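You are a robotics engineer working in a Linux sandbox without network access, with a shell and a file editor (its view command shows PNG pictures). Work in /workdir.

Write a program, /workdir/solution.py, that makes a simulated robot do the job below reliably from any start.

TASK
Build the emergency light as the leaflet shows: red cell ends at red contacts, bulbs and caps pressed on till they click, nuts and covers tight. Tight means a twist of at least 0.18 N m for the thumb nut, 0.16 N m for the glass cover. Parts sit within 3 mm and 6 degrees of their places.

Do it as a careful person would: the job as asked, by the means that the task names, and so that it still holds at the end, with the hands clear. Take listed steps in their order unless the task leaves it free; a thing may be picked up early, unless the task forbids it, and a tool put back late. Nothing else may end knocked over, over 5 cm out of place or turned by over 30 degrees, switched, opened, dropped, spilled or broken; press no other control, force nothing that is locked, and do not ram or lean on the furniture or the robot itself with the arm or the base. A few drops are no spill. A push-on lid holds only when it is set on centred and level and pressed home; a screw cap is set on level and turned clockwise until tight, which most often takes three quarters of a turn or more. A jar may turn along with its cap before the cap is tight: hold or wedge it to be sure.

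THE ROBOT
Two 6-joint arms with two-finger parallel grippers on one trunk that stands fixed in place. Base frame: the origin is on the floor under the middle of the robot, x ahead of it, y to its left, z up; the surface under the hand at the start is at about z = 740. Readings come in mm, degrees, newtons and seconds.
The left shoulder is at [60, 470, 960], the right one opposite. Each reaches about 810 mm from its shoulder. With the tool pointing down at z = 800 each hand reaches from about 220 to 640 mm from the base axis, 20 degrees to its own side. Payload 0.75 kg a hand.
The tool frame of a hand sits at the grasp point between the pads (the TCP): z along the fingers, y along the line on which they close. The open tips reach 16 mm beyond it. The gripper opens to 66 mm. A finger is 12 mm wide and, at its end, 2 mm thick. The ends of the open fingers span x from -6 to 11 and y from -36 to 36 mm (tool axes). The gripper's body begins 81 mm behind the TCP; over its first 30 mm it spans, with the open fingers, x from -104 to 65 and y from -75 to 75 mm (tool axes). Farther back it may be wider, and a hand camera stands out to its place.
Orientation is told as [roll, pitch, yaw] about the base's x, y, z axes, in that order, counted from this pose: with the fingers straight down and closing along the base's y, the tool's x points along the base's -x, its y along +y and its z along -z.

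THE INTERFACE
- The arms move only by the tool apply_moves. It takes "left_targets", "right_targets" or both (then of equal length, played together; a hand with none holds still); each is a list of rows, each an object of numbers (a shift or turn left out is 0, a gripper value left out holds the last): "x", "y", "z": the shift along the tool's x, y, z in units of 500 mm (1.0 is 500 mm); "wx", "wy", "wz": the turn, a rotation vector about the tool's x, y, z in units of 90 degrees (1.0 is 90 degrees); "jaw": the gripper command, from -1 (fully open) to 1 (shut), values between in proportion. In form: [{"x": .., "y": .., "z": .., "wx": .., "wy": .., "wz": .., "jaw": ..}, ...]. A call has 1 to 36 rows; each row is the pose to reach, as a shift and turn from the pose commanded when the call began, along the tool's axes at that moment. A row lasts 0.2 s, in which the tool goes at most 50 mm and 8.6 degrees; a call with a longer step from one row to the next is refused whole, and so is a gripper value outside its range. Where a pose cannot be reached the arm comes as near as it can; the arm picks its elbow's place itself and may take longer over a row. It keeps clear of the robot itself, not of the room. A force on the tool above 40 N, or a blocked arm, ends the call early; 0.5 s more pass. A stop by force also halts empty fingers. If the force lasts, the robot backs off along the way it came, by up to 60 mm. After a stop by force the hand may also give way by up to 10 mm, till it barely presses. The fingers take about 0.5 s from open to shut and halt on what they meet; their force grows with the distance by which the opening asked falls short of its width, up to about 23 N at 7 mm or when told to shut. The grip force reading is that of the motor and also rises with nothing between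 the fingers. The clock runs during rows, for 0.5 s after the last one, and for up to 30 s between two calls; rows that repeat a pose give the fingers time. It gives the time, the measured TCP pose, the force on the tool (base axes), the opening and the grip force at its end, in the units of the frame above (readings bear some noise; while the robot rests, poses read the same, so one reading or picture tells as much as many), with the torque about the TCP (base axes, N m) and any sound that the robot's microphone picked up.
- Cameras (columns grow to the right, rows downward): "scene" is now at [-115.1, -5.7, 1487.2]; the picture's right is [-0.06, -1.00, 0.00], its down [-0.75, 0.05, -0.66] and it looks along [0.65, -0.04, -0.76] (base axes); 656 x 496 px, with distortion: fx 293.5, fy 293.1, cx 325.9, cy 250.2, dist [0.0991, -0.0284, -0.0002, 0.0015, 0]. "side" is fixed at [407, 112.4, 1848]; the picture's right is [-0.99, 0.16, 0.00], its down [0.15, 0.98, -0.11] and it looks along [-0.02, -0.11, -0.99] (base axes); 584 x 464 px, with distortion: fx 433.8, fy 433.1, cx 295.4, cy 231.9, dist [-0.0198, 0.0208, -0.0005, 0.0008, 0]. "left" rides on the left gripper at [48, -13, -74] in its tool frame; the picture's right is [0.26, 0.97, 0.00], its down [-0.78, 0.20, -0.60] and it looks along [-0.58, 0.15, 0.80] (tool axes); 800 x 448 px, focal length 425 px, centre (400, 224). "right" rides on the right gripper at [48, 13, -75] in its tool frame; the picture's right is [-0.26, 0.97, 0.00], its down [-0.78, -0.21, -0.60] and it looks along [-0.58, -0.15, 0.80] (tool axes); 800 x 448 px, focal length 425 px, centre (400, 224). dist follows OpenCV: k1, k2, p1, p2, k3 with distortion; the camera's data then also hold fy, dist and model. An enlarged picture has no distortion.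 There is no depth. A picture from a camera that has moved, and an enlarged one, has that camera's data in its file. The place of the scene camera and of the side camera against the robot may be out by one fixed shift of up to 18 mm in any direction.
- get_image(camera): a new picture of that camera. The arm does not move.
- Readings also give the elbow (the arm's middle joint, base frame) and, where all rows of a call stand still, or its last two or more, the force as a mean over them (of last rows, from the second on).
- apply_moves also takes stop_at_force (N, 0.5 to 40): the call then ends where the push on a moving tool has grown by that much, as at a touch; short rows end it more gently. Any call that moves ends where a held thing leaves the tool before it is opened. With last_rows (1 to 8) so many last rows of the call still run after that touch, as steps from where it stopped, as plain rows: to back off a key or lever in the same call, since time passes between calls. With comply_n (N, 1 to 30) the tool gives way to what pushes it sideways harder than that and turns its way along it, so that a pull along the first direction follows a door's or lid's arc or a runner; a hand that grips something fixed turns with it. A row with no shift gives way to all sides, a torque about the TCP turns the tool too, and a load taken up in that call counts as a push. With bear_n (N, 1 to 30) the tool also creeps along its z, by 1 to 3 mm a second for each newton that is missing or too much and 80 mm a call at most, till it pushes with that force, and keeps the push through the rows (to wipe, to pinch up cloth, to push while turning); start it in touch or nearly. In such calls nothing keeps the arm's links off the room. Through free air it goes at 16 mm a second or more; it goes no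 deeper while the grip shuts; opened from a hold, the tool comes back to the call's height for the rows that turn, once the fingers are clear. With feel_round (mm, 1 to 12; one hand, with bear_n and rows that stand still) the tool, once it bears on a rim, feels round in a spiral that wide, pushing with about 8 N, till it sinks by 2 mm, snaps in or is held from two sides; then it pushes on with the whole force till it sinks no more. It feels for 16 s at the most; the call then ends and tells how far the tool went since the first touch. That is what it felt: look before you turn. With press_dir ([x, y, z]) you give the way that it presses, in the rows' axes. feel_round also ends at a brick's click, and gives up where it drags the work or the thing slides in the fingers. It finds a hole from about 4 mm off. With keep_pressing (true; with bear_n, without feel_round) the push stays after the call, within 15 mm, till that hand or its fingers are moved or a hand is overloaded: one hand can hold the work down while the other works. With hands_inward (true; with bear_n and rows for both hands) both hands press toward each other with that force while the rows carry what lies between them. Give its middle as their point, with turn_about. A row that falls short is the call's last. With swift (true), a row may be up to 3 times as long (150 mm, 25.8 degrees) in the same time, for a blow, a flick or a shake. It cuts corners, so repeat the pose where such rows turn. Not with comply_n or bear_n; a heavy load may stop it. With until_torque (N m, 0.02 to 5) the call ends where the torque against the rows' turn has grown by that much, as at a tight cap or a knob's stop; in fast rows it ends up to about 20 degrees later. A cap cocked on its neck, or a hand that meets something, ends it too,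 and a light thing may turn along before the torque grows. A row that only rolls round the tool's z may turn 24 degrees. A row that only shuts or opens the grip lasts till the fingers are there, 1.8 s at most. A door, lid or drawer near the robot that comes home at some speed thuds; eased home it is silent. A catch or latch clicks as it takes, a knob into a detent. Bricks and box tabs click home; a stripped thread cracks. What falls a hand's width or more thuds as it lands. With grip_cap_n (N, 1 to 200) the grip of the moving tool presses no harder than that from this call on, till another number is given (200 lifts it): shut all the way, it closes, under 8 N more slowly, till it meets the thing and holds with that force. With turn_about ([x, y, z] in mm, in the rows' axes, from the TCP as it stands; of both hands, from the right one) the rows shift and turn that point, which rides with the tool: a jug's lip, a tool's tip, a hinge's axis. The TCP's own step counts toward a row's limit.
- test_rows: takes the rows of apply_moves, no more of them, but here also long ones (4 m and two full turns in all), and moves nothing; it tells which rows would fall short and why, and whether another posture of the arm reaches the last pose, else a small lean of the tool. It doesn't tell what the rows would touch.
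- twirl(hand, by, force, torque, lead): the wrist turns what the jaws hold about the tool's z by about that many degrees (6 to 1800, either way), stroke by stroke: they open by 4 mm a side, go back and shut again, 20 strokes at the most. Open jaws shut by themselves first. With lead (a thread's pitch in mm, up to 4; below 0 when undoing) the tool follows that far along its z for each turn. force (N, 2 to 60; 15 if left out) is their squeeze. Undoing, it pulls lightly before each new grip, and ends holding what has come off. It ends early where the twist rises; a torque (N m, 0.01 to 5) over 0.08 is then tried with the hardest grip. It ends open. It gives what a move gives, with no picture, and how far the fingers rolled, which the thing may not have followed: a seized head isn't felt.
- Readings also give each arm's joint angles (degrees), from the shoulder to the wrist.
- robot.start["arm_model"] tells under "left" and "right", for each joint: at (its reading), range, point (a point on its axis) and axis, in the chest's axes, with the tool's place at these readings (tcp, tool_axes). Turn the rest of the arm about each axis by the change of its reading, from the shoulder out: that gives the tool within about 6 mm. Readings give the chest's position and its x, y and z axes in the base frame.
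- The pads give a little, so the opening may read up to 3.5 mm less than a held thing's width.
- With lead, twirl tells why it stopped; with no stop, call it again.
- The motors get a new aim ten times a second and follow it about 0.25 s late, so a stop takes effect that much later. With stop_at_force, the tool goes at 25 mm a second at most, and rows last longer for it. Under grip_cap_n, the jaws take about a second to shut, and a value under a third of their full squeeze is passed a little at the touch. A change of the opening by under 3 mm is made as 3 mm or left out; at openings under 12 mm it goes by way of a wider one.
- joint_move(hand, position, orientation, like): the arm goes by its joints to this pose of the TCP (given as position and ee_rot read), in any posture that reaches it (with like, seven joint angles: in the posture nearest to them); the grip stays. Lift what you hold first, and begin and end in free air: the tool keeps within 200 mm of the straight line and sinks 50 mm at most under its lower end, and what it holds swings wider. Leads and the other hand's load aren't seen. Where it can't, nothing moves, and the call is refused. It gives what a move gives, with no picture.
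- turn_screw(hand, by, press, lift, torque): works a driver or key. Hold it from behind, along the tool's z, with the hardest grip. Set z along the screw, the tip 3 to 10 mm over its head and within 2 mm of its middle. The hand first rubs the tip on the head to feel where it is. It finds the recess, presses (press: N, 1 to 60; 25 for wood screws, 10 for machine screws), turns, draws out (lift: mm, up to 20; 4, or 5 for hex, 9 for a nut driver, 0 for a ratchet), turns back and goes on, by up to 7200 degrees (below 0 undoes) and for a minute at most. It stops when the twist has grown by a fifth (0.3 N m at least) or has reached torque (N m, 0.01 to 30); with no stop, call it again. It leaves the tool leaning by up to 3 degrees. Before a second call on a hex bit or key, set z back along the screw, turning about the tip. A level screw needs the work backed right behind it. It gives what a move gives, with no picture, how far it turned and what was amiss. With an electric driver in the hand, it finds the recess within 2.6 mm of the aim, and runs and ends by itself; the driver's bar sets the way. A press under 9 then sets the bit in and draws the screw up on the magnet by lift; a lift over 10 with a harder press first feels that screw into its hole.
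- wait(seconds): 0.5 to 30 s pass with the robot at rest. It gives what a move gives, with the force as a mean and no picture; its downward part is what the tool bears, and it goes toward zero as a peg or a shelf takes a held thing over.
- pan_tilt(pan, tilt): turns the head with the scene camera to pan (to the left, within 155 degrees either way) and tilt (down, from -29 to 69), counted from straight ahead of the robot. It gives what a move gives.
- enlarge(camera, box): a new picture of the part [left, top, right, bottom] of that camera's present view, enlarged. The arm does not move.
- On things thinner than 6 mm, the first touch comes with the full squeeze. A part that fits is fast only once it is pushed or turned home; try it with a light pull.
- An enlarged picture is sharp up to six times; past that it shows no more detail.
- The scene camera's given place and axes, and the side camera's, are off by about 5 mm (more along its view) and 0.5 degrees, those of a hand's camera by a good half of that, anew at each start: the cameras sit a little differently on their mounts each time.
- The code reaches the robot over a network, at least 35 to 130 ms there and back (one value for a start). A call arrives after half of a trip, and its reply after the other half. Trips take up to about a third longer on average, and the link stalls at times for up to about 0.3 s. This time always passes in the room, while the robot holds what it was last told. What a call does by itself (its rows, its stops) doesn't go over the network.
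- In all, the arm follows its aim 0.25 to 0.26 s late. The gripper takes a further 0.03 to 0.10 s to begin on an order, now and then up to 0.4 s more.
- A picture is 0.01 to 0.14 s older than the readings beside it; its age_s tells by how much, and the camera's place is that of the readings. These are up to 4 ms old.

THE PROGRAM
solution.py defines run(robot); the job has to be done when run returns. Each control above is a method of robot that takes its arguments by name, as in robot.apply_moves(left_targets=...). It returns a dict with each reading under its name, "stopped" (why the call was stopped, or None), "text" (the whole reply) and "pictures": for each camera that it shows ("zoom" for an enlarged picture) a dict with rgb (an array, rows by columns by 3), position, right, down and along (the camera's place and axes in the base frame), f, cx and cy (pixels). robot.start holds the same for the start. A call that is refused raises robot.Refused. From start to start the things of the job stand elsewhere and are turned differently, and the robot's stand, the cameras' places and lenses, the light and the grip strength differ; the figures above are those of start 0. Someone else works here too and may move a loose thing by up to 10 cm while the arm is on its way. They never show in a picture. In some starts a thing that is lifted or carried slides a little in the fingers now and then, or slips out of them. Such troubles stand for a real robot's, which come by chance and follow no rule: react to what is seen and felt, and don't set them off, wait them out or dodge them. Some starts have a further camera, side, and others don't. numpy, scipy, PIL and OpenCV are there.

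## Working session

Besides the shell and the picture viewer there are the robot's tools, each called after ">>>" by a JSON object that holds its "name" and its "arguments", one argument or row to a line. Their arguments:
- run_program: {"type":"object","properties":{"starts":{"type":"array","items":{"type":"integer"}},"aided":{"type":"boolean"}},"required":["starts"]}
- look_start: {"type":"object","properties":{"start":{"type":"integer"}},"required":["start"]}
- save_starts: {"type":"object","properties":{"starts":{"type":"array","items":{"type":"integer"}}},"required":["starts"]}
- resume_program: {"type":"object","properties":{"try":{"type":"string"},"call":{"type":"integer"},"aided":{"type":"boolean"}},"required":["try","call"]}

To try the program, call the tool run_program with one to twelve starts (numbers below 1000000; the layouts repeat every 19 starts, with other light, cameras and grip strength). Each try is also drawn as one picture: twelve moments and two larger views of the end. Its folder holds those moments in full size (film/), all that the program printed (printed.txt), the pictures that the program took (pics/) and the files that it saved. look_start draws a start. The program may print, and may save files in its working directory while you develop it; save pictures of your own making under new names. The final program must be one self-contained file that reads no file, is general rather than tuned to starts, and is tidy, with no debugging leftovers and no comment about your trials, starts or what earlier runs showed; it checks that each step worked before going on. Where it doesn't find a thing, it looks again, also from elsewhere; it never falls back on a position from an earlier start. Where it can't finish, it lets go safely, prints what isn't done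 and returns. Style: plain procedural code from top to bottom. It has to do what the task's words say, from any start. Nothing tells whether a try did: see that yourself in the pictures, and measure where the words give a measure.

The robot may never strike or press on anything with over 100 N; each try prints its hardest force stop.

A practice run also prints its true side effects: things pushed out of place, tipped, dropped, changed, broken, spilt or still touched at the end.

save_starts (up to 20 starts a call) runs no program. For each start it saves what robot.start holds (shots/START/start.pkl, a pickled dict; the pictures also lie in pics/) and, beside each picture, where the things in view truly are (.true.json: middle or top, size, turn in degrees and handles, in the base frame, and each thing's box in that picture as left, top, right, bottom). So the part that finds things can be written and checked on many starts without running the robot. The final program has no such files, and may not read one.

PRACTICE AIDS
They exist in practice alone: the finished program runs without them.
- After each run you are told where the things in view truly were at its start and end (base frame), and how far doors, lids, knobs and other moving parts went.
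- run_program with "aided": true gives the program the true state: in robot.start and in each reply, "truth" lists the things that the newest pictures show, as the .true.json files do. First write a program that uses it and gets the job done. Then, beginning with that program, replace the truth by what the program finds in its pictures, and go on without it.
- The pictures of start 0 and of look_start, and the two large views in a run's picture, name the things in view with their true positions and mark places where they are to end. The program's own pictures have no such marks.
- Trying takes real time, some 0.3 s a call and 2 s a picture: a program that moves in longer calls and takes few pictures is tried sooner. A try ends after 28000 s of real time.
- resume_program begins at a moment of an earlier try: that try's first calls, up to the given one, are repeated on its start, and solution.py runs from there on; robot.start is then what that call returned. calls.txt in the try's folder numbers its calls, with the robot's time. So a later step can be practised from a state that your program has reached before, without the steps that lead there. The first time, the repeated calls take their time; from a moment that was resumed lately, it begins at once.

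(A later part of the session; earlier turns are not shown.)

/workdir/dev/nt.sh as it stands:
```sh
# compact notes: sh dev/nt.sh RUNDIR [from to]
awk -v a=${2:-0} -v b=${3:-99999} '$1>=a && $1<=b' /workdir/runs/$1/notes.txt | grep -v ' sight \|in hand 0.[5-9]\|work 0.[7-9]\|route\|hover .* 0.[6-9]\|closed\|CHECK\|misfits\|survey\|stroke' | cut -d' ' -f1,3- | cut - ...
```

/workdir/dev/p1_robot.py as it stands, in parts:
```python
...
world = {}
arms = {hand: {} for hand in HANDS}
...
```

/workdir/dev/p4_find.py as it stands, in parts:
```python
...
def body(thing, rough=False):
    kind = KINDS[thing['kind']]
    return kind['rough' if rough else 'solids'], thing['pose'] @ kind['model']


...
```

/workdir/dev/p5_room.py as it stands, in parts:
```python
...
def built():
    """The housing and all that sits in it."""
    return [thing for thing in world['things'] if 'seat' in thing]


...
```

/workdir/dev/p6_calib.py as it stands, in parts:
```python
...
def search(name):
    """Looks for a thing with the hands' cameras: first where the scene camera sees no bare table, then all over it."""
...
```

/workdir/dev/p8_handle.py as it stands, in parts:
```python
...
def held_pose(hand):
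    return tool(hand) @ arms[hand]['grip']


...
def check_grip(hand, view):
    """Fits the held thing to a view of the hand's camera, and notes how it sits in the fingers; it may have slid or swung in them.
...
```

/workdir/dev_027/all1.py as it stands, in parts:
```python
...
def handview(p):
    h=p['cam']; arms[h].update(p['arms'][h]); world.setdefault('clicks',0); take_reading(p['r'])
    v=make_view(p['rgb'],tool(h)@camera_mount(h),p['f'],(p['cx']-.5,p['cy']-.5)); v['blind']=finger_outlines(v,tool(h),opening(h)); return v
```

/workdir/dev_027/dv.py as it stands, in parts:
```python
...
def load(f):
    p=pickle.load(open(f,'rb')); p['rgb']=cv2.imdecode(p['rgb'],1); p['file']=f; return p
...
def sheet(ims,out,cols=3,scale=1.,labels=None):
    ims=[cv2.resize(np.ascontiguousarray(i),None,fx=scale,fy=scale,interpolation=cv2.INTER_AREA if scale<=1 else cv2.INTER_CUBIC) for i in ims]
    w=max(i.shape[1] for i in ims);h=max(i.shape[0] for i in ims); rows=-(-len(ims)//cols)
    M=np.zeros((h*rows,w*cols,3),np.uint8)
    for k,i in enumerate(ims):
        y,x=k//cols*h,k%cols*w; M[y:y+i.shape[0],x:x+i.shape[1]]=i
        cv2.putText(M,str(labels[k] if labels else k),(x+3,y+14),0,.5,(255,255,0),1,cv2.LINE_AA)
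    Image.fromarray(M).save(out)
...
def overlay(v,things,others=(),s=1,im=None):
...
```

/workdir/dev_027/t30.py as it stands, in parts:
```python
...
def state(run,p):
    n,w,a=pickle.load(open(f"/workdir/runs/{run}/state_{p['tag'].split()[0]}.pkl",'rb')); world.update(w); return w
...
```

```bash
cd /workdir && sh dev/nt.sh 035_start26 150 260; echo ------; sh dev/nt.sh 035_start43; cat dev/t39.py dev/t30.py dev/sh.py dev/pv.py
```

```text
154 in 1 [-0.3 -0.0 17.1 0.1 0.1 0.1] [0.8 -0.5 1.5 -0.2 0.0 0.4] [-9.9 9.6 11.2]
158 seen cell 0.94 [1.2 -0.2 -1.6 -0.0 0.0 -0.3]
158 ===== surge module left  2.81 8.00 [229.3 354.8] [427.2 61.1] [49.1 58.8 48.2 -2.7 78.9 -37.9]
175 in 0 [-0.5 0.7 6.6 0.2 -0.1 0.0] [0.9 -0.2 1.3 0.1 0.1 0.1] [-15.8 17.6 10.1]
186 touch left 0.10 [-0.9 1.6 0.4 0.2 0.1 -0.2] [-8.7 9.4 11.6]
187 ===== mains terminal left  2.47 8.00 [241.0 538.8] [373.3 59.4] [48.9 50.0 66.4 9.0 68.6 48.0]
200 in 0 [1.4 0.6 7.8 0.1 0.1 -0.0] [0.0 -0.6 1.3 -0.3 -0.1 0.0] [2.7 -3.6 9.8]
208 touch left 0.05 [0.2 -0.3 0.7 0.0 -0.1 -0.2] [-1.6 1.3 11.7]
209 ===== charger module left  0.74 0.00 [311.4 474.5] [398.7 96.9] [46.6 43.7 77.7 2.2 58.3 48.4]
223 work 0.69 [-0.1 0.0 0.0 0.2 -0.0 0.0]
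226 in 0 [-0.7 -0.4 6.2 0.1 0.0 0.0] [1.4 -2.9 1.0 -0.5 -0.4 -0.2] [1.0 -1.1 9.8]
234 touch left 0.07 [-0.2 -1.0 -3.9 -0.0 -0.1 -0.3] [2.6 -2.2 4.7]
235 ===== front plate left  0.38 0.00 [248.0 97.9] [397.3 142.9] [42.8 35.3 88.0 2.4 56.4 44.6]
253 in 0 [-0.0 -0.6 18.7 0.1 -0.1 -0.1] [-1.2 0.9 0.4 0.1 0.1 -0.0] [-1.1 1.6 6.7]
257 seen front plate 0.90 [-1.1 0.9 0.1 0.0 0.1 0.1]
------
46 ===== cell left shift 0.47 0.00 [413.7 -0.3] [403.7 39.7] [53.8 40.0 83.7 -0.6 56.8 -32.7]
53 tow [-9.9 40.1 0.0] 5.00 [12.3 -21.9 -10.0] [0.2 0.5 0.5 -1.6] False
54 tow [-6.3 29.8 -0.0] 4.42 [11.3 -22.5 -9.7] [0.2 0.6 0.2 -2.0] False
55 tow [-2.4 19.8 -0.0] 3.87 [11.6 -20.8 -10.1] [0.1 0.4 0.3 -2.1] False
56 tow [0.8 11.3 -0.0] 3.65 [10.3 -20.1 -9.0] [0.3 0.1 0.1 -2.2] False
56 towed [-4.0 -4.8 0.4 0.3 -0.1 -2.2]
60 ===== cell left  2.02 0.00 [457.6 287.5] [399.4 52.6] [50.3 50.8 65.6 -0.7 64.3 49.7]
75 in 0 [0.7 1.0 17.9 0.2 0.2 0.0] [-0.2 -0.2 -0.0 0.2 0.2 0.1] [-0.8 3.1 8.2]
79 seen cell 0.96 [-1.3 -0.0 0.6 0.0 0.0 -0.1]
79 ===== cell left  2.50 0.00 [531.9 230.6] [404.3 118.3] [44.9 42.4 82.3 -0.4 55.9 44.2]
86 TROUBLE something has slipped out of the left hand
93 ===== cell left  2.70 0.00 [565.7 338.8] [404.3 118.3] [44.9 42.4 82.3 -0.4 55.9 44.2]
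95 hover cell 0.00 [12.7 -14.1 0.0 -0.0 -0.0 -180.0]
95 TROUBLE the cell is not where it was
100 ===== cell left  2.97 0.00 [532.4 229.3] [402.0 85.4] [47.6 46.3 74.6 -0.4 59.7 46.9]
116 in 0 [-0.1 0.0 20.0 0.3 -0.1 0.4] [0.6 0.2 0.3 0.2 0.1 -0.3] [-4.8 5.3 8.0]
120 seen cell 0.95 [1.1 0.6 -1.8 -0.0 -0.0 -0.3]
120 ===== cell left  3.70 0.00 [465.5 246.1] [404.5 118.2] [44.9 42.4 82.3 -0.6 55.9 44.4]
138 in 0 [0.0 0.8 17.6 0.2 0.0 0.1] [0.2 0.6 -0.1 -0.1 0.2 -0.2] [-1.5 0.8 8.7]
142 seen cell 0.97 [0.6 0.4 -0.8 0.0 0.0 -0.1]
142 TROUBLE the hands find no way to bring a cell to its place
147 TROUBLE the hands find no way to bring a cell to its place
150 TROUBLE the hands find no way to bring a cell to its place
153 TROUBLE the hands find no way to bring a cell to its place
156 TROUBLE the hands find no way to bring a cell to its place
159 TROUBLE the hands find no way to bring a cell to its place
159 END 343.21 107.80
exec(open('/workdir/dev/t30.py').read().split("if __name__")[0])
ims=[];lab=[]
def note(*a): print(*a)
for a in sys.argv[1:]:
    run,n=a.split(':'); p=load(f'/workdir/runs/{run}/p{int(n):04d}.pkl'); state(run,p); v=handview(p); h=p['cam']; th=arms[h]['held']; world['things']=built()
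    for k in range(2):
        th['pose']=held_pose(h)
        if k: check_grip(h,v)
        im=overlay(dict(v,plain=.6),[body(th)],[body(o) for o in built()],s=2); c=(project(v,carry(tool(h),PAD))*2).astype(int)
        im=cv2.copyMakeBorder(im,300,300,300,300,0); ims.append(im[c[1]+60:c[1]+500,c[0]+100:c[0]+500]); lab.append(a[-8:]+' ab'[k+1])
sheet(ims,'/workdir/v.png',4,1.,lab)
exec(open('/workdir/dev/all1.py').read())
def state(run,p):
    n,w,a=pickle.load(open(f"/workdir/runs/{run}/state_{p['tag'].split()[0]}.pkl",'rb')); world.update(w); return w
def inhand(run,n):
    p=load(f'/workdir/runs/{run}/p{n:04d}.pkl'); state(run,p); v=handview(p); h=p['cam']; th=arms[h]['held']; th['pose']=held_pose(h)
    oth=built()
    P,q=refit([v],th,oth,(2,2,1,1.5,1.5,1.5),(14,9,5,3),spacing=3.)
    g=gap_between(inverse(tool(h))@P,arms[h]['grip']); print(run,n,v['gain'],q,g)
    im=overlay(v,[body(dict(th,pose=P))],[body(o) for o in oth],s=2); c=(project(v,carry(P,(0,0,10)))*2).astype(int)
    im=cv2.copyMakeBorder(im,200,200,200,200,0); return im[c[1]:c[1]+400,c[0]:c[0]+400],'%s %d %.2f'%(run[-2:],n,q)
if __name__=='__main__':
    o=[inhand(a.split(':')[0],int(a.split(':')[1])) for a in sys.argv[1:]]
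    sheet([i for i,_ in o],'/workdir/v.png',4,labels=[l for _,l in o])
import sys; sys.path.insert(0,'/workdir/dev')
from dv import *
run=sys.argv[1]; ns=[int(a) for a in sys.argv[2:] if a.isdigit()]
fs=sorted(glob.glob(f'/workdir/runs/{run}/p*.pkl')); ps=[load(f) for f in fs if (int(f[-8:-4]) in ns if len(ns)!=2 else ns[0]<=int(f[-8:-4])<=ns[1])]
sheet([p['rgb'] for p in ps],'/workdir/v.png',2 if len(ps)<=6 else 3,1. if len(ps)<=4 else .8 if len(ps)<=6 else .6,[p['file'][-8:-4]+p['cam'] for p in ps])
exec(open('/workdir/dev/all1.py').read())
run,a,b=sys.argv[1],int(sys.argv[2]),int(sys.argv[3])
ps=[load(f) for f in sorted(glob.glob(f'/workdir/runs/{run}/p*.pkl')) if a<=int(f[-8:-4])<=b]; ps=[p for p in ps if p['cam']=='scene']
n,w,A=pickle.load(open(f"/workdir/runs/{run}/state_cell.pkl",'rb')); world.update(w)
pl=table_plan([make_view(p['rgb'],shifted(camera_pose(p),world['scene_shift']),p['f'],(p['cx']-.5,p['cy']-.5)) for p in ps])
def up(im): return np.ascontiguousarray(np.rot90(im))
if __name__=='__main__': Image.fromarray(up(pl['rgb'])).save('/workdir/v.png')
```

```bash
cd /workdir && export OMP_NUM_THREADS=1; grep -n "^2[12][0-9] \|^23[0-4] " runs/035_start26/notes.txt; ls runs/035_start26/p02[1-3]*; python dev/t39.py 035_start26:217 035_start26:220 035_start26:223 
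```

```text
140:212 t330 hover charger module 0.92 [-0.5 -1.0 0.1 -0.0 0.0 -0.0]
141:215 t334 closed 17.00 18 [0.9 0.2 1.0 -0.3 -0.3 -0.2] 25.00
142:217 t335 in hand 0.94 [0.3 0.1 0.3 -0.0 -0.0 -0.1] 17.00 4
143:217 t335 route 2 20.60
144:220 t340 in hand 0.82 [-4.6 0.9 4.4 0.4 -0.4 -0.2] 17.00 4
145:220 t340 work 0.84 [-0.3 0.2 0.3 -0.2 0.1 -0.2]
146:223 t342 in hand 0.77 [0.0 0.4 -0.1 -0.4 0.1 0.2] 17.00 12
147:223 t342 work 0.69 [-0.1 0.0 0.0 0.2 -0.0 0.0]
148:226 t346 in 0 [-0.7 -0.4 6.2 0.1 0.0 0.0] [1.4 -2.9 1.0 -0.5 -0.4 -0.2] [1.0 -1.1 9.8]
149:231 t352 work 0.88 [0.2 -0.3 -0.6 -0.1 -0.0 0.1]
150:234 t356 touch left 0.07 [-0.2 -1.0 -3.9 -0.0 -0.1 -0.3] [2.6 -2.2 4.7]
runs/035_start26/p0212.pkl
runs/035_start26/p0217.pkl
runs/035_start26/p0220.pkl
runs/035_start26/p0223.pkl
runs/035_start26/p0231.pkl
runs/035_start26/p0237.pkl
runs/035_start26/p0239.pkl
in hand 0.9436644235002382 [ 0.28  0.13  0.32 -0.02 -0.04 -0.05] 17.0 4
in hand 0.8351425409632428 [-4.46  1.13  4.29  0.45 -0.    0.26] 17.0 4
in hand 0.8811134246387461 [-0.07  0.38  0.14 -0.88 -0.92  0.02] 17.0 4
```

View /workdir/v.png

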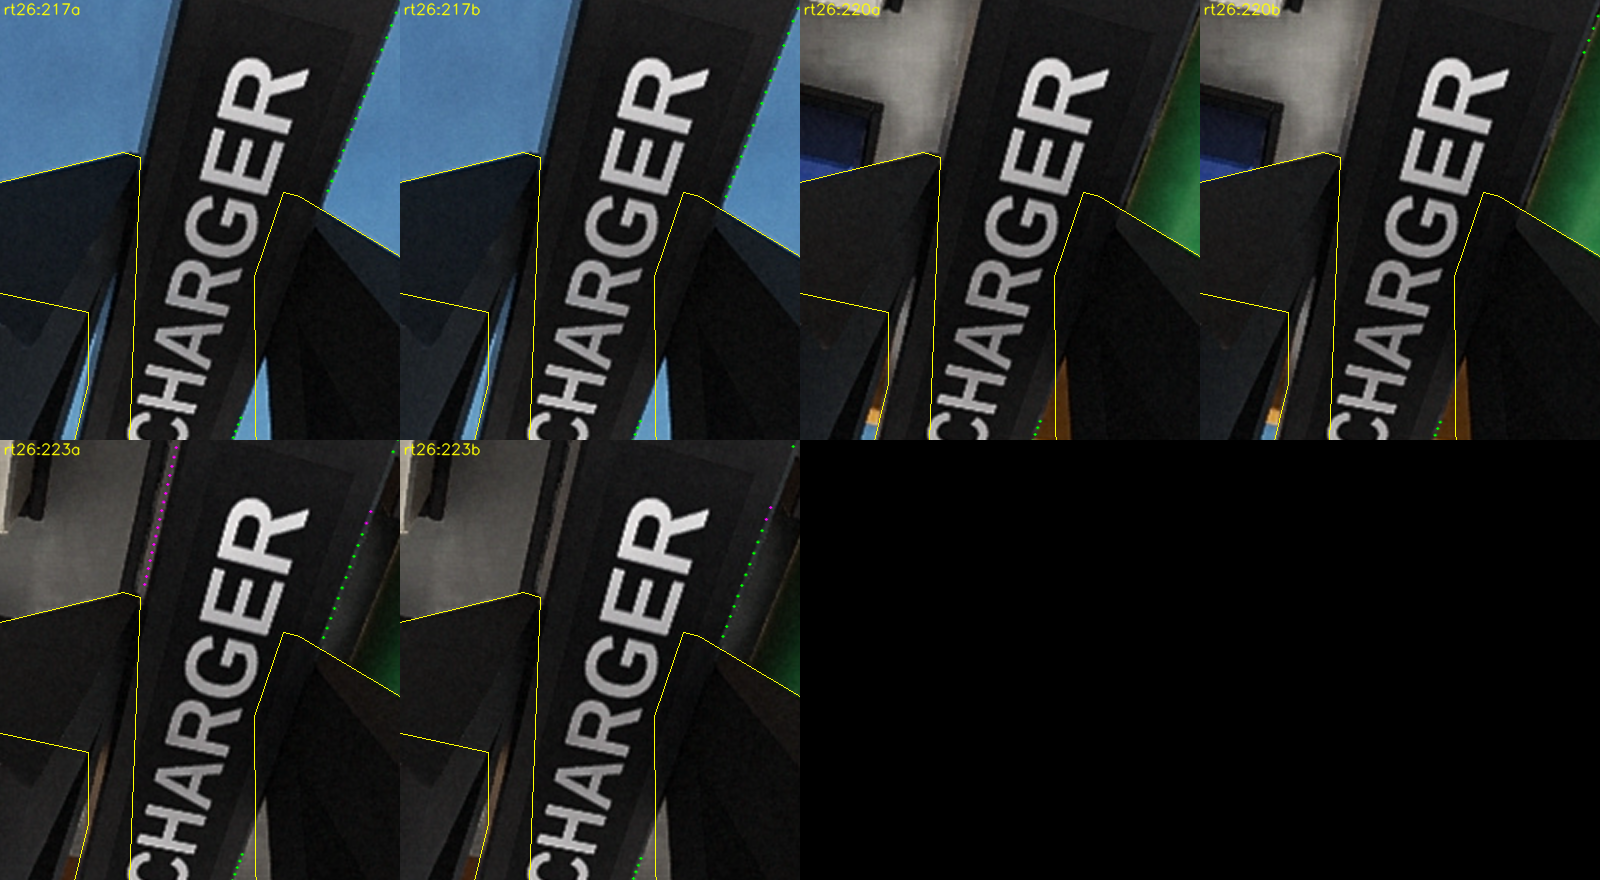

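```bash
cd /workdir && export OMP_NUM_THREADS=1; cat > dev/t41.py <<'E'
exec(open('/workdir/dev/t30.py').read().split("if __name__")[0])
ims=[];lab=[]
def note(*a): print(*a)
for a in sys.argv[1:]:
    run,n=a.split(':'); p=load(f'/workdir/runs/{run}/p{int(n):04d}.pkl'); state(run,p); v=handview(p); h=p['cam']; th=arms[h]['held']
    world['things']=p['things']
    if th:
        th['pose']=held_pose(h); check_grip(h,v); bs=[body(th)]; oth=[body(o) for o in built()]
    else:
        bs=[body(o) for o in built()]; oth=[]
    im=overlay(dict(v,plain=.6),bs,oth,s=1); ims.append(im); lab.append(a[-8:])
sheet(ims,'/workdir/v.png',2,1.,lab)
E
python dev/t41.py 035_start26:217 035_start26:220 035_start26:223 035_start26:231; cat dev/all1.py; sed -n 1,200p dev/dv.py
```

```text
in hand 0.9436644235002382 [ 0.28  0.13  0.32 -0.02 -0.04 -0.05] 17.0 4
in hand 0.8351425409632428 [-4.46  1.13  4.29  0.45 -0.    0.26] 17.0 4
in hand 0.7529466845153352 [ 0.05  0.35 -0.15 -0.42  0.08  0.19] 17.0 16
import pickle,glob,json,os,time,sys
for _f in sorted(glob.glob('/workdir/dev/p[0-9]_*.py')): exec(compile(open(_f).read(),_f,'exec'))
exec(open("/workdir/dev/dv.py").read())
def note(*a): print(*a)
np.set_printoptions(precision=2,suppress=True,linewidth=200)
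TR5={'left':np.r_[-0.22,0.07,-0.45,0.64,-0.25,-2.78,-3,-.2,-1.6,-2.4,1.9,1.2,0,0,0],'right':np.r_[0.67,0.27,0.14,-2.48,1.98,2.51,7.2,2.6,-1.8,-4.9,-1.6,-2.0,0,0,0]}
def truths(s):
    th={}
    for f in glob.glob(f'/workdir/shots/{s%19}/pics/*.true.json'):
        for t in json.load(open(f))['things']: th[(t['name'],)+tuple(t['centre'])]=t
    return list(th.values())
def oldview(p,trim):
    h=p['cam']; world['reading']=p['r']; arms[h].update(trim=trim[h],mount=inverse(read_pose(h))@camera_pose(p))
    return make_view(p['rgb'],tool(h)@camera_mount(h),p['f'],(p['cx']-.5,p['cy']-.5))
_ov=oldview
def oldview(p,trim):
    v=_ov(p,trim); v['blind']=finger_outlines(v,tool(p['cam']),opening(p['cam'])); return v
def sceneviews(P): return [make_view(p['rgb'],camera_pose(p),p['f'],(p['cx']-.5,p['cy']-.5)) for p in P if p['cam']=='scene']
def handview(p):
    h=p['cam']; arms[h].update(p['arms'][h]); world.setdefault('clicks',0); take_reading(p['r'])
    v=make_view(p['rgb'],tool(h)@camera_mount(h),p['f'],(p['cx']-.5,p['cy']-.5)); v['blind']=finger_outlines(v,tool(h),opening(h)); return v
import pickle,glob,cv2,numpy as np,os
from PIL import Image
def load(f):
    p=pickle.load(open(f,'rb')); p['rgb']=cv2.imdecode(p['rgb'],1); p['file']=f; return p
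def loadrun(d): return [load(f) for f in sorted(glob.glob(d+'/p*.pkl'))]
def sheet(ims,out,cols=3,scale=1.,labels=None):
    ims=[cv2.resize(np.ascontiguousarray(i),None,fx=scale,fy=scale,interpolation=cv2.INTER_AREA if scale<=1 else cv2.INTER_CUBIC) for i in ims]
    w=max(i.shape[1] for i in ims);h=max(i.shape[0] for i in ims); rows=-(-len(ims)//cols)
    M=np.zeros((h*rows,w*cols,3),np.uint8)
    for k,i in enumerate(ims):
        y,x=k//cols*h,k%cols*w; M[y:y+i.shape[0],x:x+i.shape[1]]=i
        cv2.putText(M,str(labels[k] if labels else k),(x+3,y+14),0,.5,(255,255,0),1,cv2.LINE_AA)
    Image.fromarray(M).save(out)
def mkview(p):
    T=frame(np.c_[p['right'],p['down'],p['along']],p['position'])
    T[:3,:3]=Rot.from_matrix(T[:3,:3]).as_matrix()
    return dict(T=T,f=p['f'],c=np.array([p['cx'],p['cy']])-.5,tint=features(p['rgb']),rgb=p['rgb'],blind=[],margin=4)
def overlay(v,things,others=(),s=1,im=None):
    if im is None: im=cv2.resize(v['rgb'],None,fx=s,fy=s,interpolation=cv2.INTER_CUBIC)
    for k,(solids,T) in enumerate(things):
        pts,n,a,b,*_=visible_edges(v,solids,T,list(others)+things[:k]+things[k+1:],4.0)
        if not len(pts): continue
        u=project(v,carry(T,pts)); o,st=find_edges(v,u,n,a,b,3)
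        for q,oo,ss in zip(u,o,st):
            cv2.circle(im,tuple(int(x) for x in ((q+.5)*s-.5)*16),14,(0,255,0) if abs(oo)<1.5 and ss>.15 else (255,0,255),-1,cv2.LINE_AA,4)
    for h in v['blind']: cv2.polylines(im,[(h*s).astype(np.int32)],True,(255,255,0))
    return im
def bundle(views,poses,groups,fn,P,free,reaches,prior=None,spread=(30,30,30,10,10,10)):
    """views[i] uses poses[groups[i]]"""
    P=dict(P); poses=dict(poses); P0=dict(P); keys=sorted(set(groups)); n=len(free); poses0=dict(poses)
    for reach in reaches:
        m=fn(P); data=[]
        for v,g in zip(views,groups):
            T=poses[g]; pts,nr,a,b,rc=visible_edges(v,m,T,v.get('others',[]))
            if len(pts)<5: continue
            u=project(v,carry(T,pts)); o,st=find_edges(v,u,nr,a,b,reach)
            s=m[rc]; d=pts[:,:2]-s[:,1:3]; r=np.linalg.norm(d,axis=1); inner=(s[:,0]==1)&(abs(r-s[:,6])<abs(r-s[:,5]))
            uv=np.where(s[:,:1]==1,d/r[:,None],d/np.maximum(s[:,5:7],1e-6)); w=(pts[:,2]-s[:,3])/(s[:,4]-s[:,3])
            data.append((v,g,rc,uv,w,inner,nr,(u*nr).sum(1)+o,st))
        def res(d,m,T):
            v,g,rc,uv,w,inner,nr,at,st=d; s=m[rc]
            rad=np.where(s[:,:1]==1,np.where(inner,s[:,6],s[:,5])[:,None],s[:,5:7])
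            pts=np.c_[s[:,1:3]+uv*rad,s[:,3]+w*(s[:,4]-s[:,3])]
            return (project(v,carry(T,pts))*nr).sum(1)-at
        for sc in np.geomspace(reach*.7,max(.6,reach*.2),3):
            m=fn(P); ms=[fn(dict(P,**{k:P[k]+.01})) for k in free]
            N=n+6*len(keys); H=np.diag(np.r_[np.full(n,.05),np.tile(np.array(spread,float)**-2,len(keys))]); gr=np.zeros(N); allr=[]
            for d in data:
                T=poses[d[1]]; r=res(d,m,T); allr.append(r[d[8]>.15])
                J=np.stack([res(d,mm,T) for mm in ms]+[res(d,m,nudged(T,.01*e)) for e in np.eye(6)],1); J=(J-r[:,None])/.01
                w=d[8]/(1+(r/sc)**2)**2/sc**2; ix=np.r_[np.arange(n),n+6*keys.index(d[1])+np.arange(6)]
                H[np.ix_(ix,ix)]+=J.T*w@J; gr[ix]+=J.T*w@r
            x=-np.linalg.solve(H,gr)
            for k,dx in zip(free,x): P[k]+=dx
            for j,g in enumerate(keys): poses[g]=nudged(poses[g],x[n+6*j:n+6*j+6])
        print(reach,'mad %.3f'%np.median(abs(np.concatenate(allr))),end='; ')
    sd=np.sqrt(np.diag(np.linalg.inv(H)))
    print('\n'+', '.join(f'{k}={P[k]:.2f}'+('?' if s>.15 else '') for k,s in zip(free,sd)))
    return P,poses
```

View /workdir/v.png

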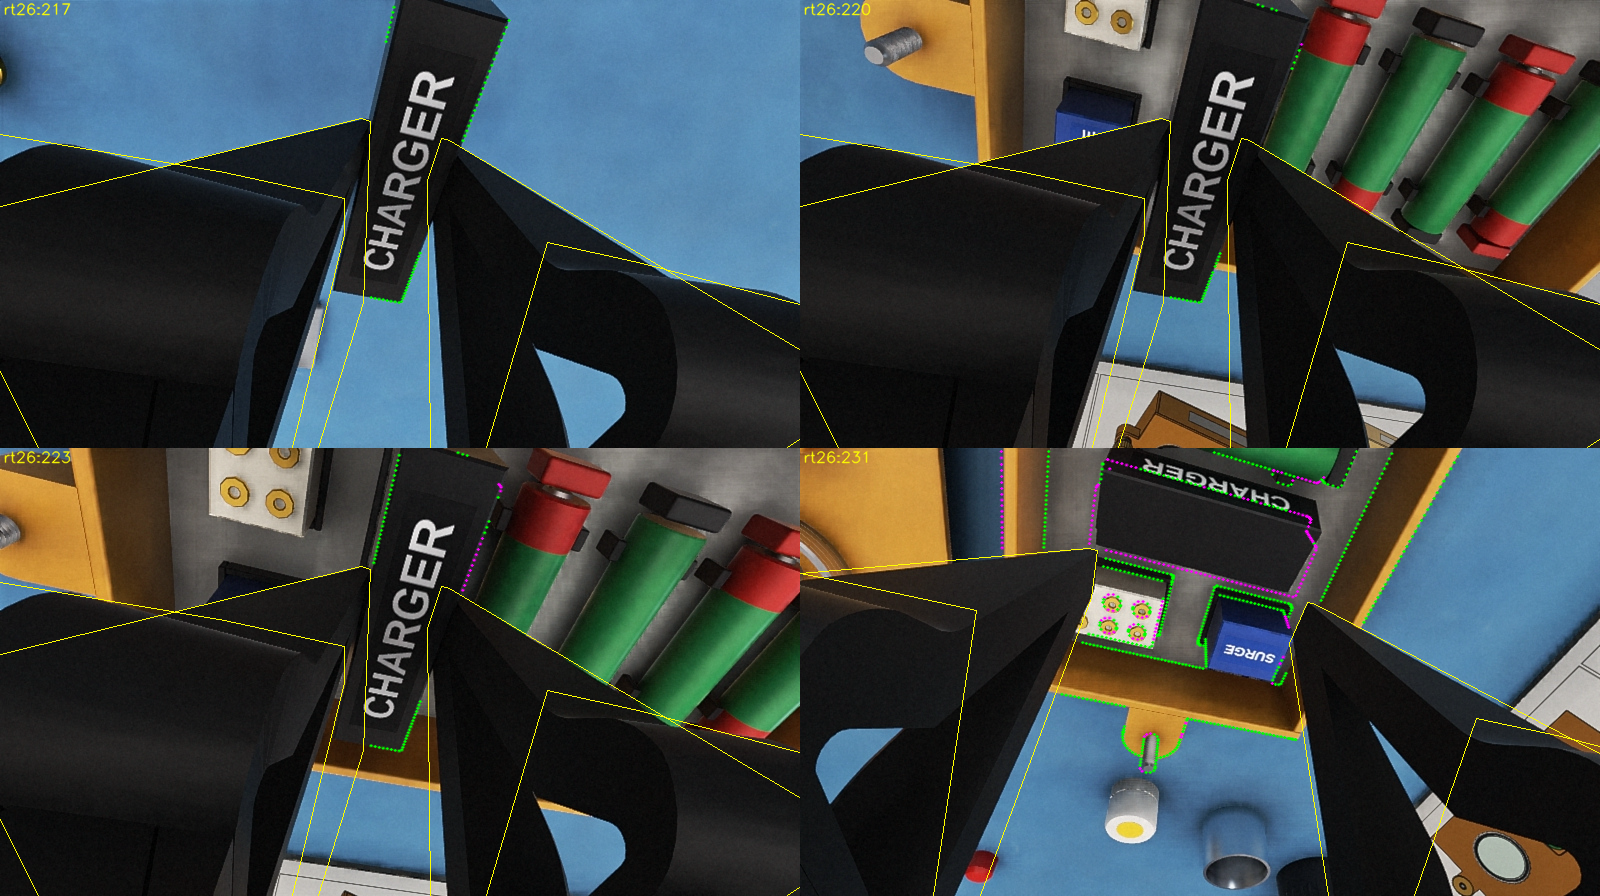

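```bash
cd /workdir && for d in runs/02[5-9]* runs/03*; do [ -f $d/notes.txt ] && python - $d <<'E'
import sys,re
d=sys.argv[1]; last=''; k=0; out=[]
for l in open(d+'/notes.txt'):
    if '=====' in l: last=' '.join(l.split()[3:6]); k+=1
    if 'TROUBLE' in l and ('slipped' in l or 'proper hold' in l or 'turned in' in l): out.append(f"  {l.split()[0]} {l.split()[1]} #{k} {last}: {' '.join(l.split()[3:])}")
    m=re.search(r'in hand (\S+) \[(.*?)\]',l)
    if m:
        g=[float(x) for x in m.group(2).split()]
        if max(map(abs,g[:3]))>2.8 or max(map(abs,g[3:]))>4 or float(m.group(1))<0.5: out.append(f"  {l.split()[0]} {l.split()[1]} #{k} {last}: {m.group(1)} {g}")
print(d,k); print('\n'.join(out)) if out else 0
E
done | cut -c1-130
```

```text
runs/025_start18 0
runs/026_start18 0
runs/027_start0 11
  65 t154 #1 cell left 3.60: 0.47 [1.2, 0.0, 0.3, 0.1, 0.4, 0.9]
  70 t159 #1 cell left 3.60: 0.46 [-0.7, 0.1, -0.1, -0.0, -0.1, -0.3]
  288 t512 #11 front plate left: 0.05 [-0.3, 0.2, -0.4, -1.0, 0.1, 0.3]
  291 t514 #11 front plate left: 0.04 [-0.2, 0.1, 0.1, -0.0, -0.0, 0.2]
  296 t519 #11 front plate left: 0.04 [-0.1, 0.1, 0.0, -0.3, -0.0, 0.2]
runs/027_start1 26
  245 t384 #10 front plate left: 0.76 [0.7, 0.0, 3.1, 0.1, 0.2, 0.1]
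  274 t414 #11 thumb nut left: 0.31 [-0.3, -0.0, 0.1, 0.1, -0.0, -0.0]
  374 t584 #12 thumb nut left: 0.46 [-0.0, 0.3, 0.1, 0.1, -0.0, 0.0]
  409 t635 #14 thumb nut right: 0.29 [0.5, 0.0, -0.1, -0.1, 0.1, -0.0]
  412 t637 #14 thumb nut right: 0.25 [0.6, 0.0, 0.0, -0.1, 0.1, -0.0]
  417 t642 #14 thumb nut right: 0.33 [0.5, 0.0, 0.0, -0.0, 0.1, -0.0]
  507 t796 #15 green cap right: 0.00 [0.0, 0.0, -0.0, 0.0, -0.0, -0.0]
  532 t830 #16 red cap right: 0.00 [0.0, -0.0, 0.0, -0.0, 0.0, -0.0]
  663 t998 #20 reflector right 1.43: 0.49 [0.1, 0.0, -0.1, -0.1, 0.1, 0.0]
  683 t1025 #21 reflector right 6.81: 0.48 [-0.1, 0.1, -0.1, -0.1, -0.1, -0.1]
  685 t1026 #21 reflector right 6.81: 0.35 [0.1, 0.0, -0.1, -0.0, 0.0, -0.0]
runs/027_start2 24
  278 t431 #11 front plate left: 0.32 [-0.8, 0.2, -1.0, -0.1, 0.5, -0.0]
  281 t434 #11 front plate left: 0.21 [0.1, 0.1, -0.4, -1.0, 0.7, 1.1]
  283 t436 #11 front plate left: 0.21 [0.1, 0.0, -0.4, -1.0, 0.7, 1.0]
  314 t469 #12 thumb nut left: 0.49 [0.1, 0.0, -0.0, -0.2, 0.1, 0.0]
  414 t636 #14 thumb nut right: 0.49 [0.1, -0.0, -0.0, 0.1, 0.1, 0.0]
  416 t637 #14 thumb nut right: 0.49 [0.0, -0.0, 0.0, -0.0, 0.1, 0.0]
  479 t759 #15 green cap right: 0.48 [-0.7, 0.1, -0.3, 0.0, 0.1, 0.0]
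  482 t765 #15 green cap right: 0.42 [-0.1, -0.0, -0.1, -0.0, 0.0, -0.0]
  485 t767 #15 green cap right: 0.00 [0.0, 0.0, 0.0, -0.0, 0.0, 0.0]
  626 t942 #20 reflector right 0.81: 0.35 [0.1, -0.0, -0.1, 0.0, 0.0, -0.0]
  628 t944 #20 reflector right 0.81: 0.43 [0.2, 0.1, -0.2, -0.1, 0.1, 0.0]
runs/027_start5 22
  104 t198 #3 cell left 2.70: 0.44 [-1.0, 0.2, -0.3, 0.0, -0.4, -0.8]
  270 t492 #10 front plate right: 0.30 [-1.6, -0.9, -0.2, 1.9, 0.4, -0.2]
  274 t497 #10 front plate right: 0.15 [0.5, -0.0, -0.2, 0.5, 0.1, 0.5]
  277 t500 #10 front plate right: 0.15 [-0.4, 0.5, -0.1, 0.6, 0.2, -0.1]
  302 t533 #11 thumb nut left: 0.35 [1.1, 0.0, 0.1, 0.1, 0.1, -0.0]
  305 t535 #11 thumb nut left: 0.27 [0.9, 0.1, 0.1, 0.0, -0.1, -0.0]
  308 t538 #11 thumb nut left: 0.30 [0.8, 0.1, 0.1, 0.0, -0.1, -0.0]
  313 t543 #11 thumb nut left: 0.20 [0.1, 0.3, 0.0, 0.1, -0.1, -0.0]
  396 t719 #13 thumb nut right: 0.47 [0.0, 0.1, -0.0, -0.0, 0.0, 0.0]
  399 t721 #13 thumb nut right: 0.38 [0.1, -0.0, -0.0, -0.0, 0.0, 0.0]
  460 t839 #14 green cap right: 0.00 [0.0, 0.0, -0.0, -0.0, 0.0, -0.0]
  592 t1010 #18 reflector right 0.09: 0.32 [0.1, 0.0, -0.1, -0.1, -0.2, 0.0]
  594 t1011 #18 reflector right 0.09: 0.37 [0.0, 0.0, -0.0, 0.0, 0.0, -0.0]
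  614 t1036 #19 reflector right 3.31: 0.49 [0.0, -0.0, 0.1, 0.0, 0.1, 0.0]
  617 t1039 #19 reflector right 3.31: 0.48 [0.0, -0.0, -0.0, 0.0, 0.1, 0.0]
runs/028_start1 0
runs/029_start0 51
  423 t720 #12 thumb nut left: something has slipped out of the left hand
  558 t946 #15 green cap right: 0.00 [0.0, 0.0, 0.0, -0.0, 0.0, -0.0]
runs/029_start25 21
  90 t171 #2 cell left 3.27: 0.45 [-1.3, 0.4, -0.3, -0.0, -0.4, -0.6]
runs/030_start0 0
runs/032_start0 0
runs/033_start0 0
runs/034_start22 22
  170 t294 #6 surge module left: 0.67 [-1.6, 1.2, 4.8, 0.2, -0.2, 0.1]
  322 t569 #10 thumb nut left: something has slipped out of the left hand
runs/034_start25 35
  160 t272 #6 cell left relay: 0.03 [-0.1, -0.2, -0.0, 0.0, -0.0, -0.0]
  163 t278 #6 cell left relay: 0.03 [-0.3, 0.4, -0.2, -0.0, -0.0, 0.0]
  525 t804 #17 green cap left: 0.45 [-0.4, -0.1, -0.1, -0.0, 0.1, -0.0]
  779 t1141 #29 glass cover right: 0.81 [-1.2, -0.3, 4.0, -0.1, 0.3, 0.1]
runs/034_start27 23
  257 t442 #10 front plate left: something has slipped out of the left hand
  456 t800 #15 green cap right: 0.00 [-0.0, -0.0, 0.0, -0.0, -0.0, 0.0]
  459 t802 #15 green cap right: 0.00 [0.0, 0.0, 0.0, 0.0, -0.0, -0.0]
runs/034_start28 28
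runs/034_start30 27
  139 t256 #5 cell left 14.48: 0.43 [1.6, 0.8, 2.0, 0.6, -0.0, 0.9]
  150 t267 #5 cell left 14.48: 0.34 [4.7, 0.3, 6.1, -0.0, -0.1, -0.1]
  155 t272 #5 cell left 14.48: 0.35 [-0.5, -0.4, 0.1, -0.5, 0.0, -0.8]
  161 t294 #5 cell left 14.48: 0.44 [3.8, -0.1, 6.4, -0.3, -0.1, -0.4]
  196 t353 #7 surge module right: 0.71 [-0.7, -0.1, 3.1, -0.3, 0.6, 0.2]
  303 t554 #12 charger module left: 0.42 [0.2, 0.4, -0.0, -0.1, -0.1, -0.1]
  606 t1032 #18 green cap right: 0.00 [0.0, 0.0, 0.0, 0.0, 0.0, 0.0]
  621 t1048 #19 red cap right: 0.65 [-1.1, -0.8, 4.8, 0.0, 0.1, 0.0]
  627 t1054 #19 red cap right: 0.11 [0.2, -0.0, 2.5, -0.0, -0.0, -0.0]
  754 t1213 #24 reflector right 0.10: 0.48 [0.9, 0.1, -0.8, 0.0, -0.4, 0.0]
  775 t1237 #25 reflector right 12.28: 0.48 [-0.4, -0.0, -0.7, 0.3, -0.1, -0.4]
  843 t1342 #27 glass cover right: 0.38 [-1.8, -0.1, 2.0, 0.3, -0.5, 0.0]
  846 t1346 #27 glass cover right: 0.39 [-0.8, 0.7, -0.0, 0.0, 0.3, 0.0]
  848 t1347 #27 glass cover right: 0.43 [-1.2, 0.5, 0.2, 0.2, -0.1, 0.0]
runs/034_start39 27
  481 t744 #14 green cap right: 0.65 [-0.5, -0.6, 4.9, 0.0, 0.1, 0.0]
  504 t778 #15 green cap left: 0.45 [-1.0, 0.4, 2.4, -0.0, 0.0, -0.0]
runs/035_start21 25
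  365 t598 #12 thumb nut left: 0.75 [2.3, -0.1, -5.4, 0.1, 1.1, 0.0]
  456 t778 #14 green cap right: 0.78 [-1.6, -0.0, 3.8, 0.0, -0.3, 0.0]
  462 t787 #14 green cap right: -0.00 [0.0, 0.0, 0.0, 0.0, 0.0, 0.0]
  598 t1022 #19 reflector right 1.07: 0.84 [-2.3, 0.2, 3.6, -0.2, -0.3, 0.1]
  617 t1047 #20 reflector right relay: 0.68 [-3.1, 0.3, 5.1, -0.4, -0.5, -0.0]
  637 t1084 #21 reflector left 0.14: 0.66 [-2.2, -0.1, 6.0, 0.4, 0.5, -0.0]
runs/035_start23 25
  288 t446 #10 thumb nut left: the left hand has no proper hold of the thumb nut
  701 t1093 #20 reflector right relay: 0.72 [-1.4, 0.1, 4.1, -0.2, 0.5, 0.0]
  800 t1282 #24 glass cover right: 0.92 [0.1, 0.2, -3.1, -0.3, -0.8, 0.1]
  824 t1319 #25 glass cover left: 0.85 [1.1, -0.0, 3.5, 0.0, 1.9, -0.0]
runs/035_start26 25
  151 t256 #6 cell left 3.67: 0.90 [-1.5, -0.0, -1.3, 0.1, -11.6, -0.4]
  220 t340 #9 charger module left: 0.82 [-4.6, 0.9, 4.4, 0.4, -0.4, -0.2]
runs/035_start29 30
  693 t1149 #24 reflector left 0.05: 0.73 [-1.6, 0.0, 3.3, 0.4, 0.3, -0.0]
runs/035_start31 24
  129 t229 #4 cell left 2.85: 0.89 [-2.0, 0.0, -0.5, 0.0, -11.7, 0.8]
  491 t786 #14 bulb left 4.11: 0.78 [2.1, -0.1, -1.8, 0.1, 7.7, -0.1]
  543 t860 #16 bulb left 1.73: 0.89 [2.2, -0.2, -1.2, 0.3, 8.0, -0.1]
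  579 t908 #18 reflector right 5.13: 0.70 [-3.1, 0.1, 5.2, 0.0, -0.5, 0.0]
  651 t1033 #22 glass cover left: 0.75 [3.0, 0.1, 10.7, -0.3, 6.5, 0.0]
runs/035_start32 24
  141 t238 #5 cell left 4.05: 0.93 [1.7, 0.0, -3.1, -0.0, 0.2, 0.0]
  343 t567 #11 thumb nut left: 0.67 [2.1, -0.5, -5.3, -0.2, 0.5, -0.0]
  441 t753 #13 green cap right: -0.00 [0.0, 0.0, 0.0, 0.0, 0.0, 0.0]
  463 t795 #14 red cap right: 0.81 [-3.3, -1.1, 5.9, -0.1, -0.3, -0.0]
  600 t1012 #19 reflector right 6.51: 0.64 [-3.8, 0.3, 6.4, 0.0, -0.2, 0.0]
runs/035_start33 28
  107 t195 #3 cell left 2.43: 0.92 [-1.6, 0.1, -0.5, -0.0, -9.5, 0.6]
  630 t1032 #21 reflector left 0.07: 0.70 [-1.3, 0.3, 4.1, 0.3, 0.6, -0.0]
  686 t1118 #24 glass cover right: something has slipped out of the right hand
runs/035_start43 6
  86 t178 #3 cell left 2.50: something has slipped out of the left hand
```

```bash
cd /workdir && for d in runs/034* runs/035*; do python - $d <<'E'
import sys,re
d=sys.argv[1]; blocks=[]
for l in open(d+'/notes.txt'):
    if '=====' in l: blocks.append([l])
    elif blocks: blocks[-1].append(l)
for b in blocks:
    big=False; o=[]
    for l in b:
        m=re.search(r'in hand (\S+) \[(.*?)\]',l)
        if m:
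            g=[float(x) for x in m.group(2).split()]; big|=abs(g[2])>2.8; o.append(f"{l.split()[0]}:q{m.group(1)} {g[0]:.0f},{g[2]:.0f}")
        m=re.search(r'hover .* (\S+) \[(.*?)\]',l)
        if m: o.append(f"H{m.group(1)} z{m.group(2).split()[2]}")
        m=re.search(r' in \d \[.*?\] \[(.*?)\]',l) or re.search(r' down \[(.*?)\]',l)
        if m: o.append('=>'+','.join(m.group(1).split()[:3]))
    if big: print(d[-11:-8]+d[-2:],' '.join(b[0].split()[3:6])[:16],' | '.join(o)[:170])
E
done
```

```text
03422 surge module lef H0.62 z0.0 | 167:q0.80 0,0 | 170:q0.67 -2,5 | 172:q0.69 -0,0 | =>0.7,-1.6,-2.0
03425 glass cover righ H0.89 z-0.1 | 779:q0.81 -1,4 | 783:q0.83 -0,0 | =>1.5,0.4,1.6
03430 cell left 14.48 H0.79 z-2.4 | 139:q0.43 2,2 | 142:q0.51 0,-0 | 145:q0.63 0,-0 | =>0.7,-0.3,4.5 | 150:q0.34 5,6 | =>0.8,-0.3,4.8 | 155:q0.35 -0,0 | =>3.5,-0.2,4.7 | 161:q0.44 4,6 | =>2.2,
03430 surge module rig H0.76 z-0.1 | 193:q0.69 -2,1 | 196:q0.71 -1,3 | 198:q0.83 0,0 | =>2.5,2.5,4.0 | 202:q0.81 0,-0 | =>0.9,-1.0,-0.7
03430 red cap right H0.93 z0.2 | 621:q0.65 -1,5 | 624:q0.56 -0,-0 | 627:q0.11 0,2 | =>1.3,-1.8,-1.5
03439 green cap right H0.66 z0.1 | 481:q0.65 -0,5 | 484:q0.79 0,-0 | =>1.3,-0.2,-1.7
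03521 thumb nut left H0.74 z-4.7 | 365:q0.75 2,-5 | 369:q0.88 0,0 | =>0.8,-0.9,0.7
03521 green cap right H0.86 z3.8 | 456:q0.78 -2,4 | 459:q0.81 -0,0 | 462:q-0.00 0,0 | =>-0.1,0.0,0.4
03521 reflector right  H0.85 z2.5 | 598:q0.84 -2,4 | 601:q0.93 0,0 | 603:q0.98 -0,-0 | =>0.4,0.7,-0.2
03521 reflector right  H0.85 z5.4 | 617:q0.68 -3,5 | 621:q0.70 1,-0 | =>-0.8,-0.5,0.2
03521 reflector left 0 H0.87 z6.4 | 637:q0.66 -2,6 | 641:q0.84 -0,0 | 644:q0.91 -0,0 | =>-0.1,-1.0,-0.6
03523 reflector right  H0.92 z4.9 | 701:q0.72 -1,4 | 703:q0.69 0,-0 | =>0.8,1.2,1.0
03523 glass cover righ H0.89 z-0.7 | 800:q0.92 0,-3 | 803:q0.97 -0,0 | =>-0.7,-1.1,0.4
03523 glass cover left H0.88 z2.2 | 819:q0.86 0,1 | 822:q0.90 1,3 | 824:q0.85 1,4 | =>0.1,0.3,5.4
03526 charger module l H0.92 z0.1 | 217:q0.94 0,0 | 220:q0.82 -5,4 | 223:q0.77 0,-0 | =>1.4,-2.9,1.0
03529 reflector left 0 H0.88 z5.0 | 693:q0.73 -2,3 | 696:q0.86 -0,0 | 699:q0.96 -0,0 | =>0.1,0.2,0.1
03531 reflector right  H0.86 z6.4 | 579:q0.70 -3,5 | 583:q0.88 1,1 | 585:q0.91 -0,0 | =>0.0,1.1,0.4
03531 glass cover left H0.93 z1.7 | 648:q0.91 -0,0 | 651:q0.75 3,11 | 654:q0.89 -0,0 | =>-0.7,0.3,5.3
03532 cell left 4.05 H0.94 z-1.9 | 141:q0.93 2,-3 | 144:q0.97 -0,-0 | 146:q0.97 0,-0 | =>-0.6,-0.5,-0.8
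03532 thumb nut left H0.81 z-5.1 | 343:q0.67 2,-5 | 347:q0.76 -0,0 | =>-0.2,-0.7,-0.3
03532 red cap right H0.87 z0.0 | 463:q0.81 -3,6 | 466:q0.86 0,-0 | 469:q0.82 -0,0 | =>0.8,1.9,-1.3
03532 reflector right  H0.93 z7.3 | 600:q0.64 -4,6 | 604:q0.90 -0,-0 | 607:q0.87 0,0 | =>1.0,1.8,0.6
03533 reflector left 0 H0.87 z6.2 | 630:q0.70 -1,4 | 633:q0.91 -0,0 | 635:q0.93 -0,0 | =>0.5,-0.2,0.3
```

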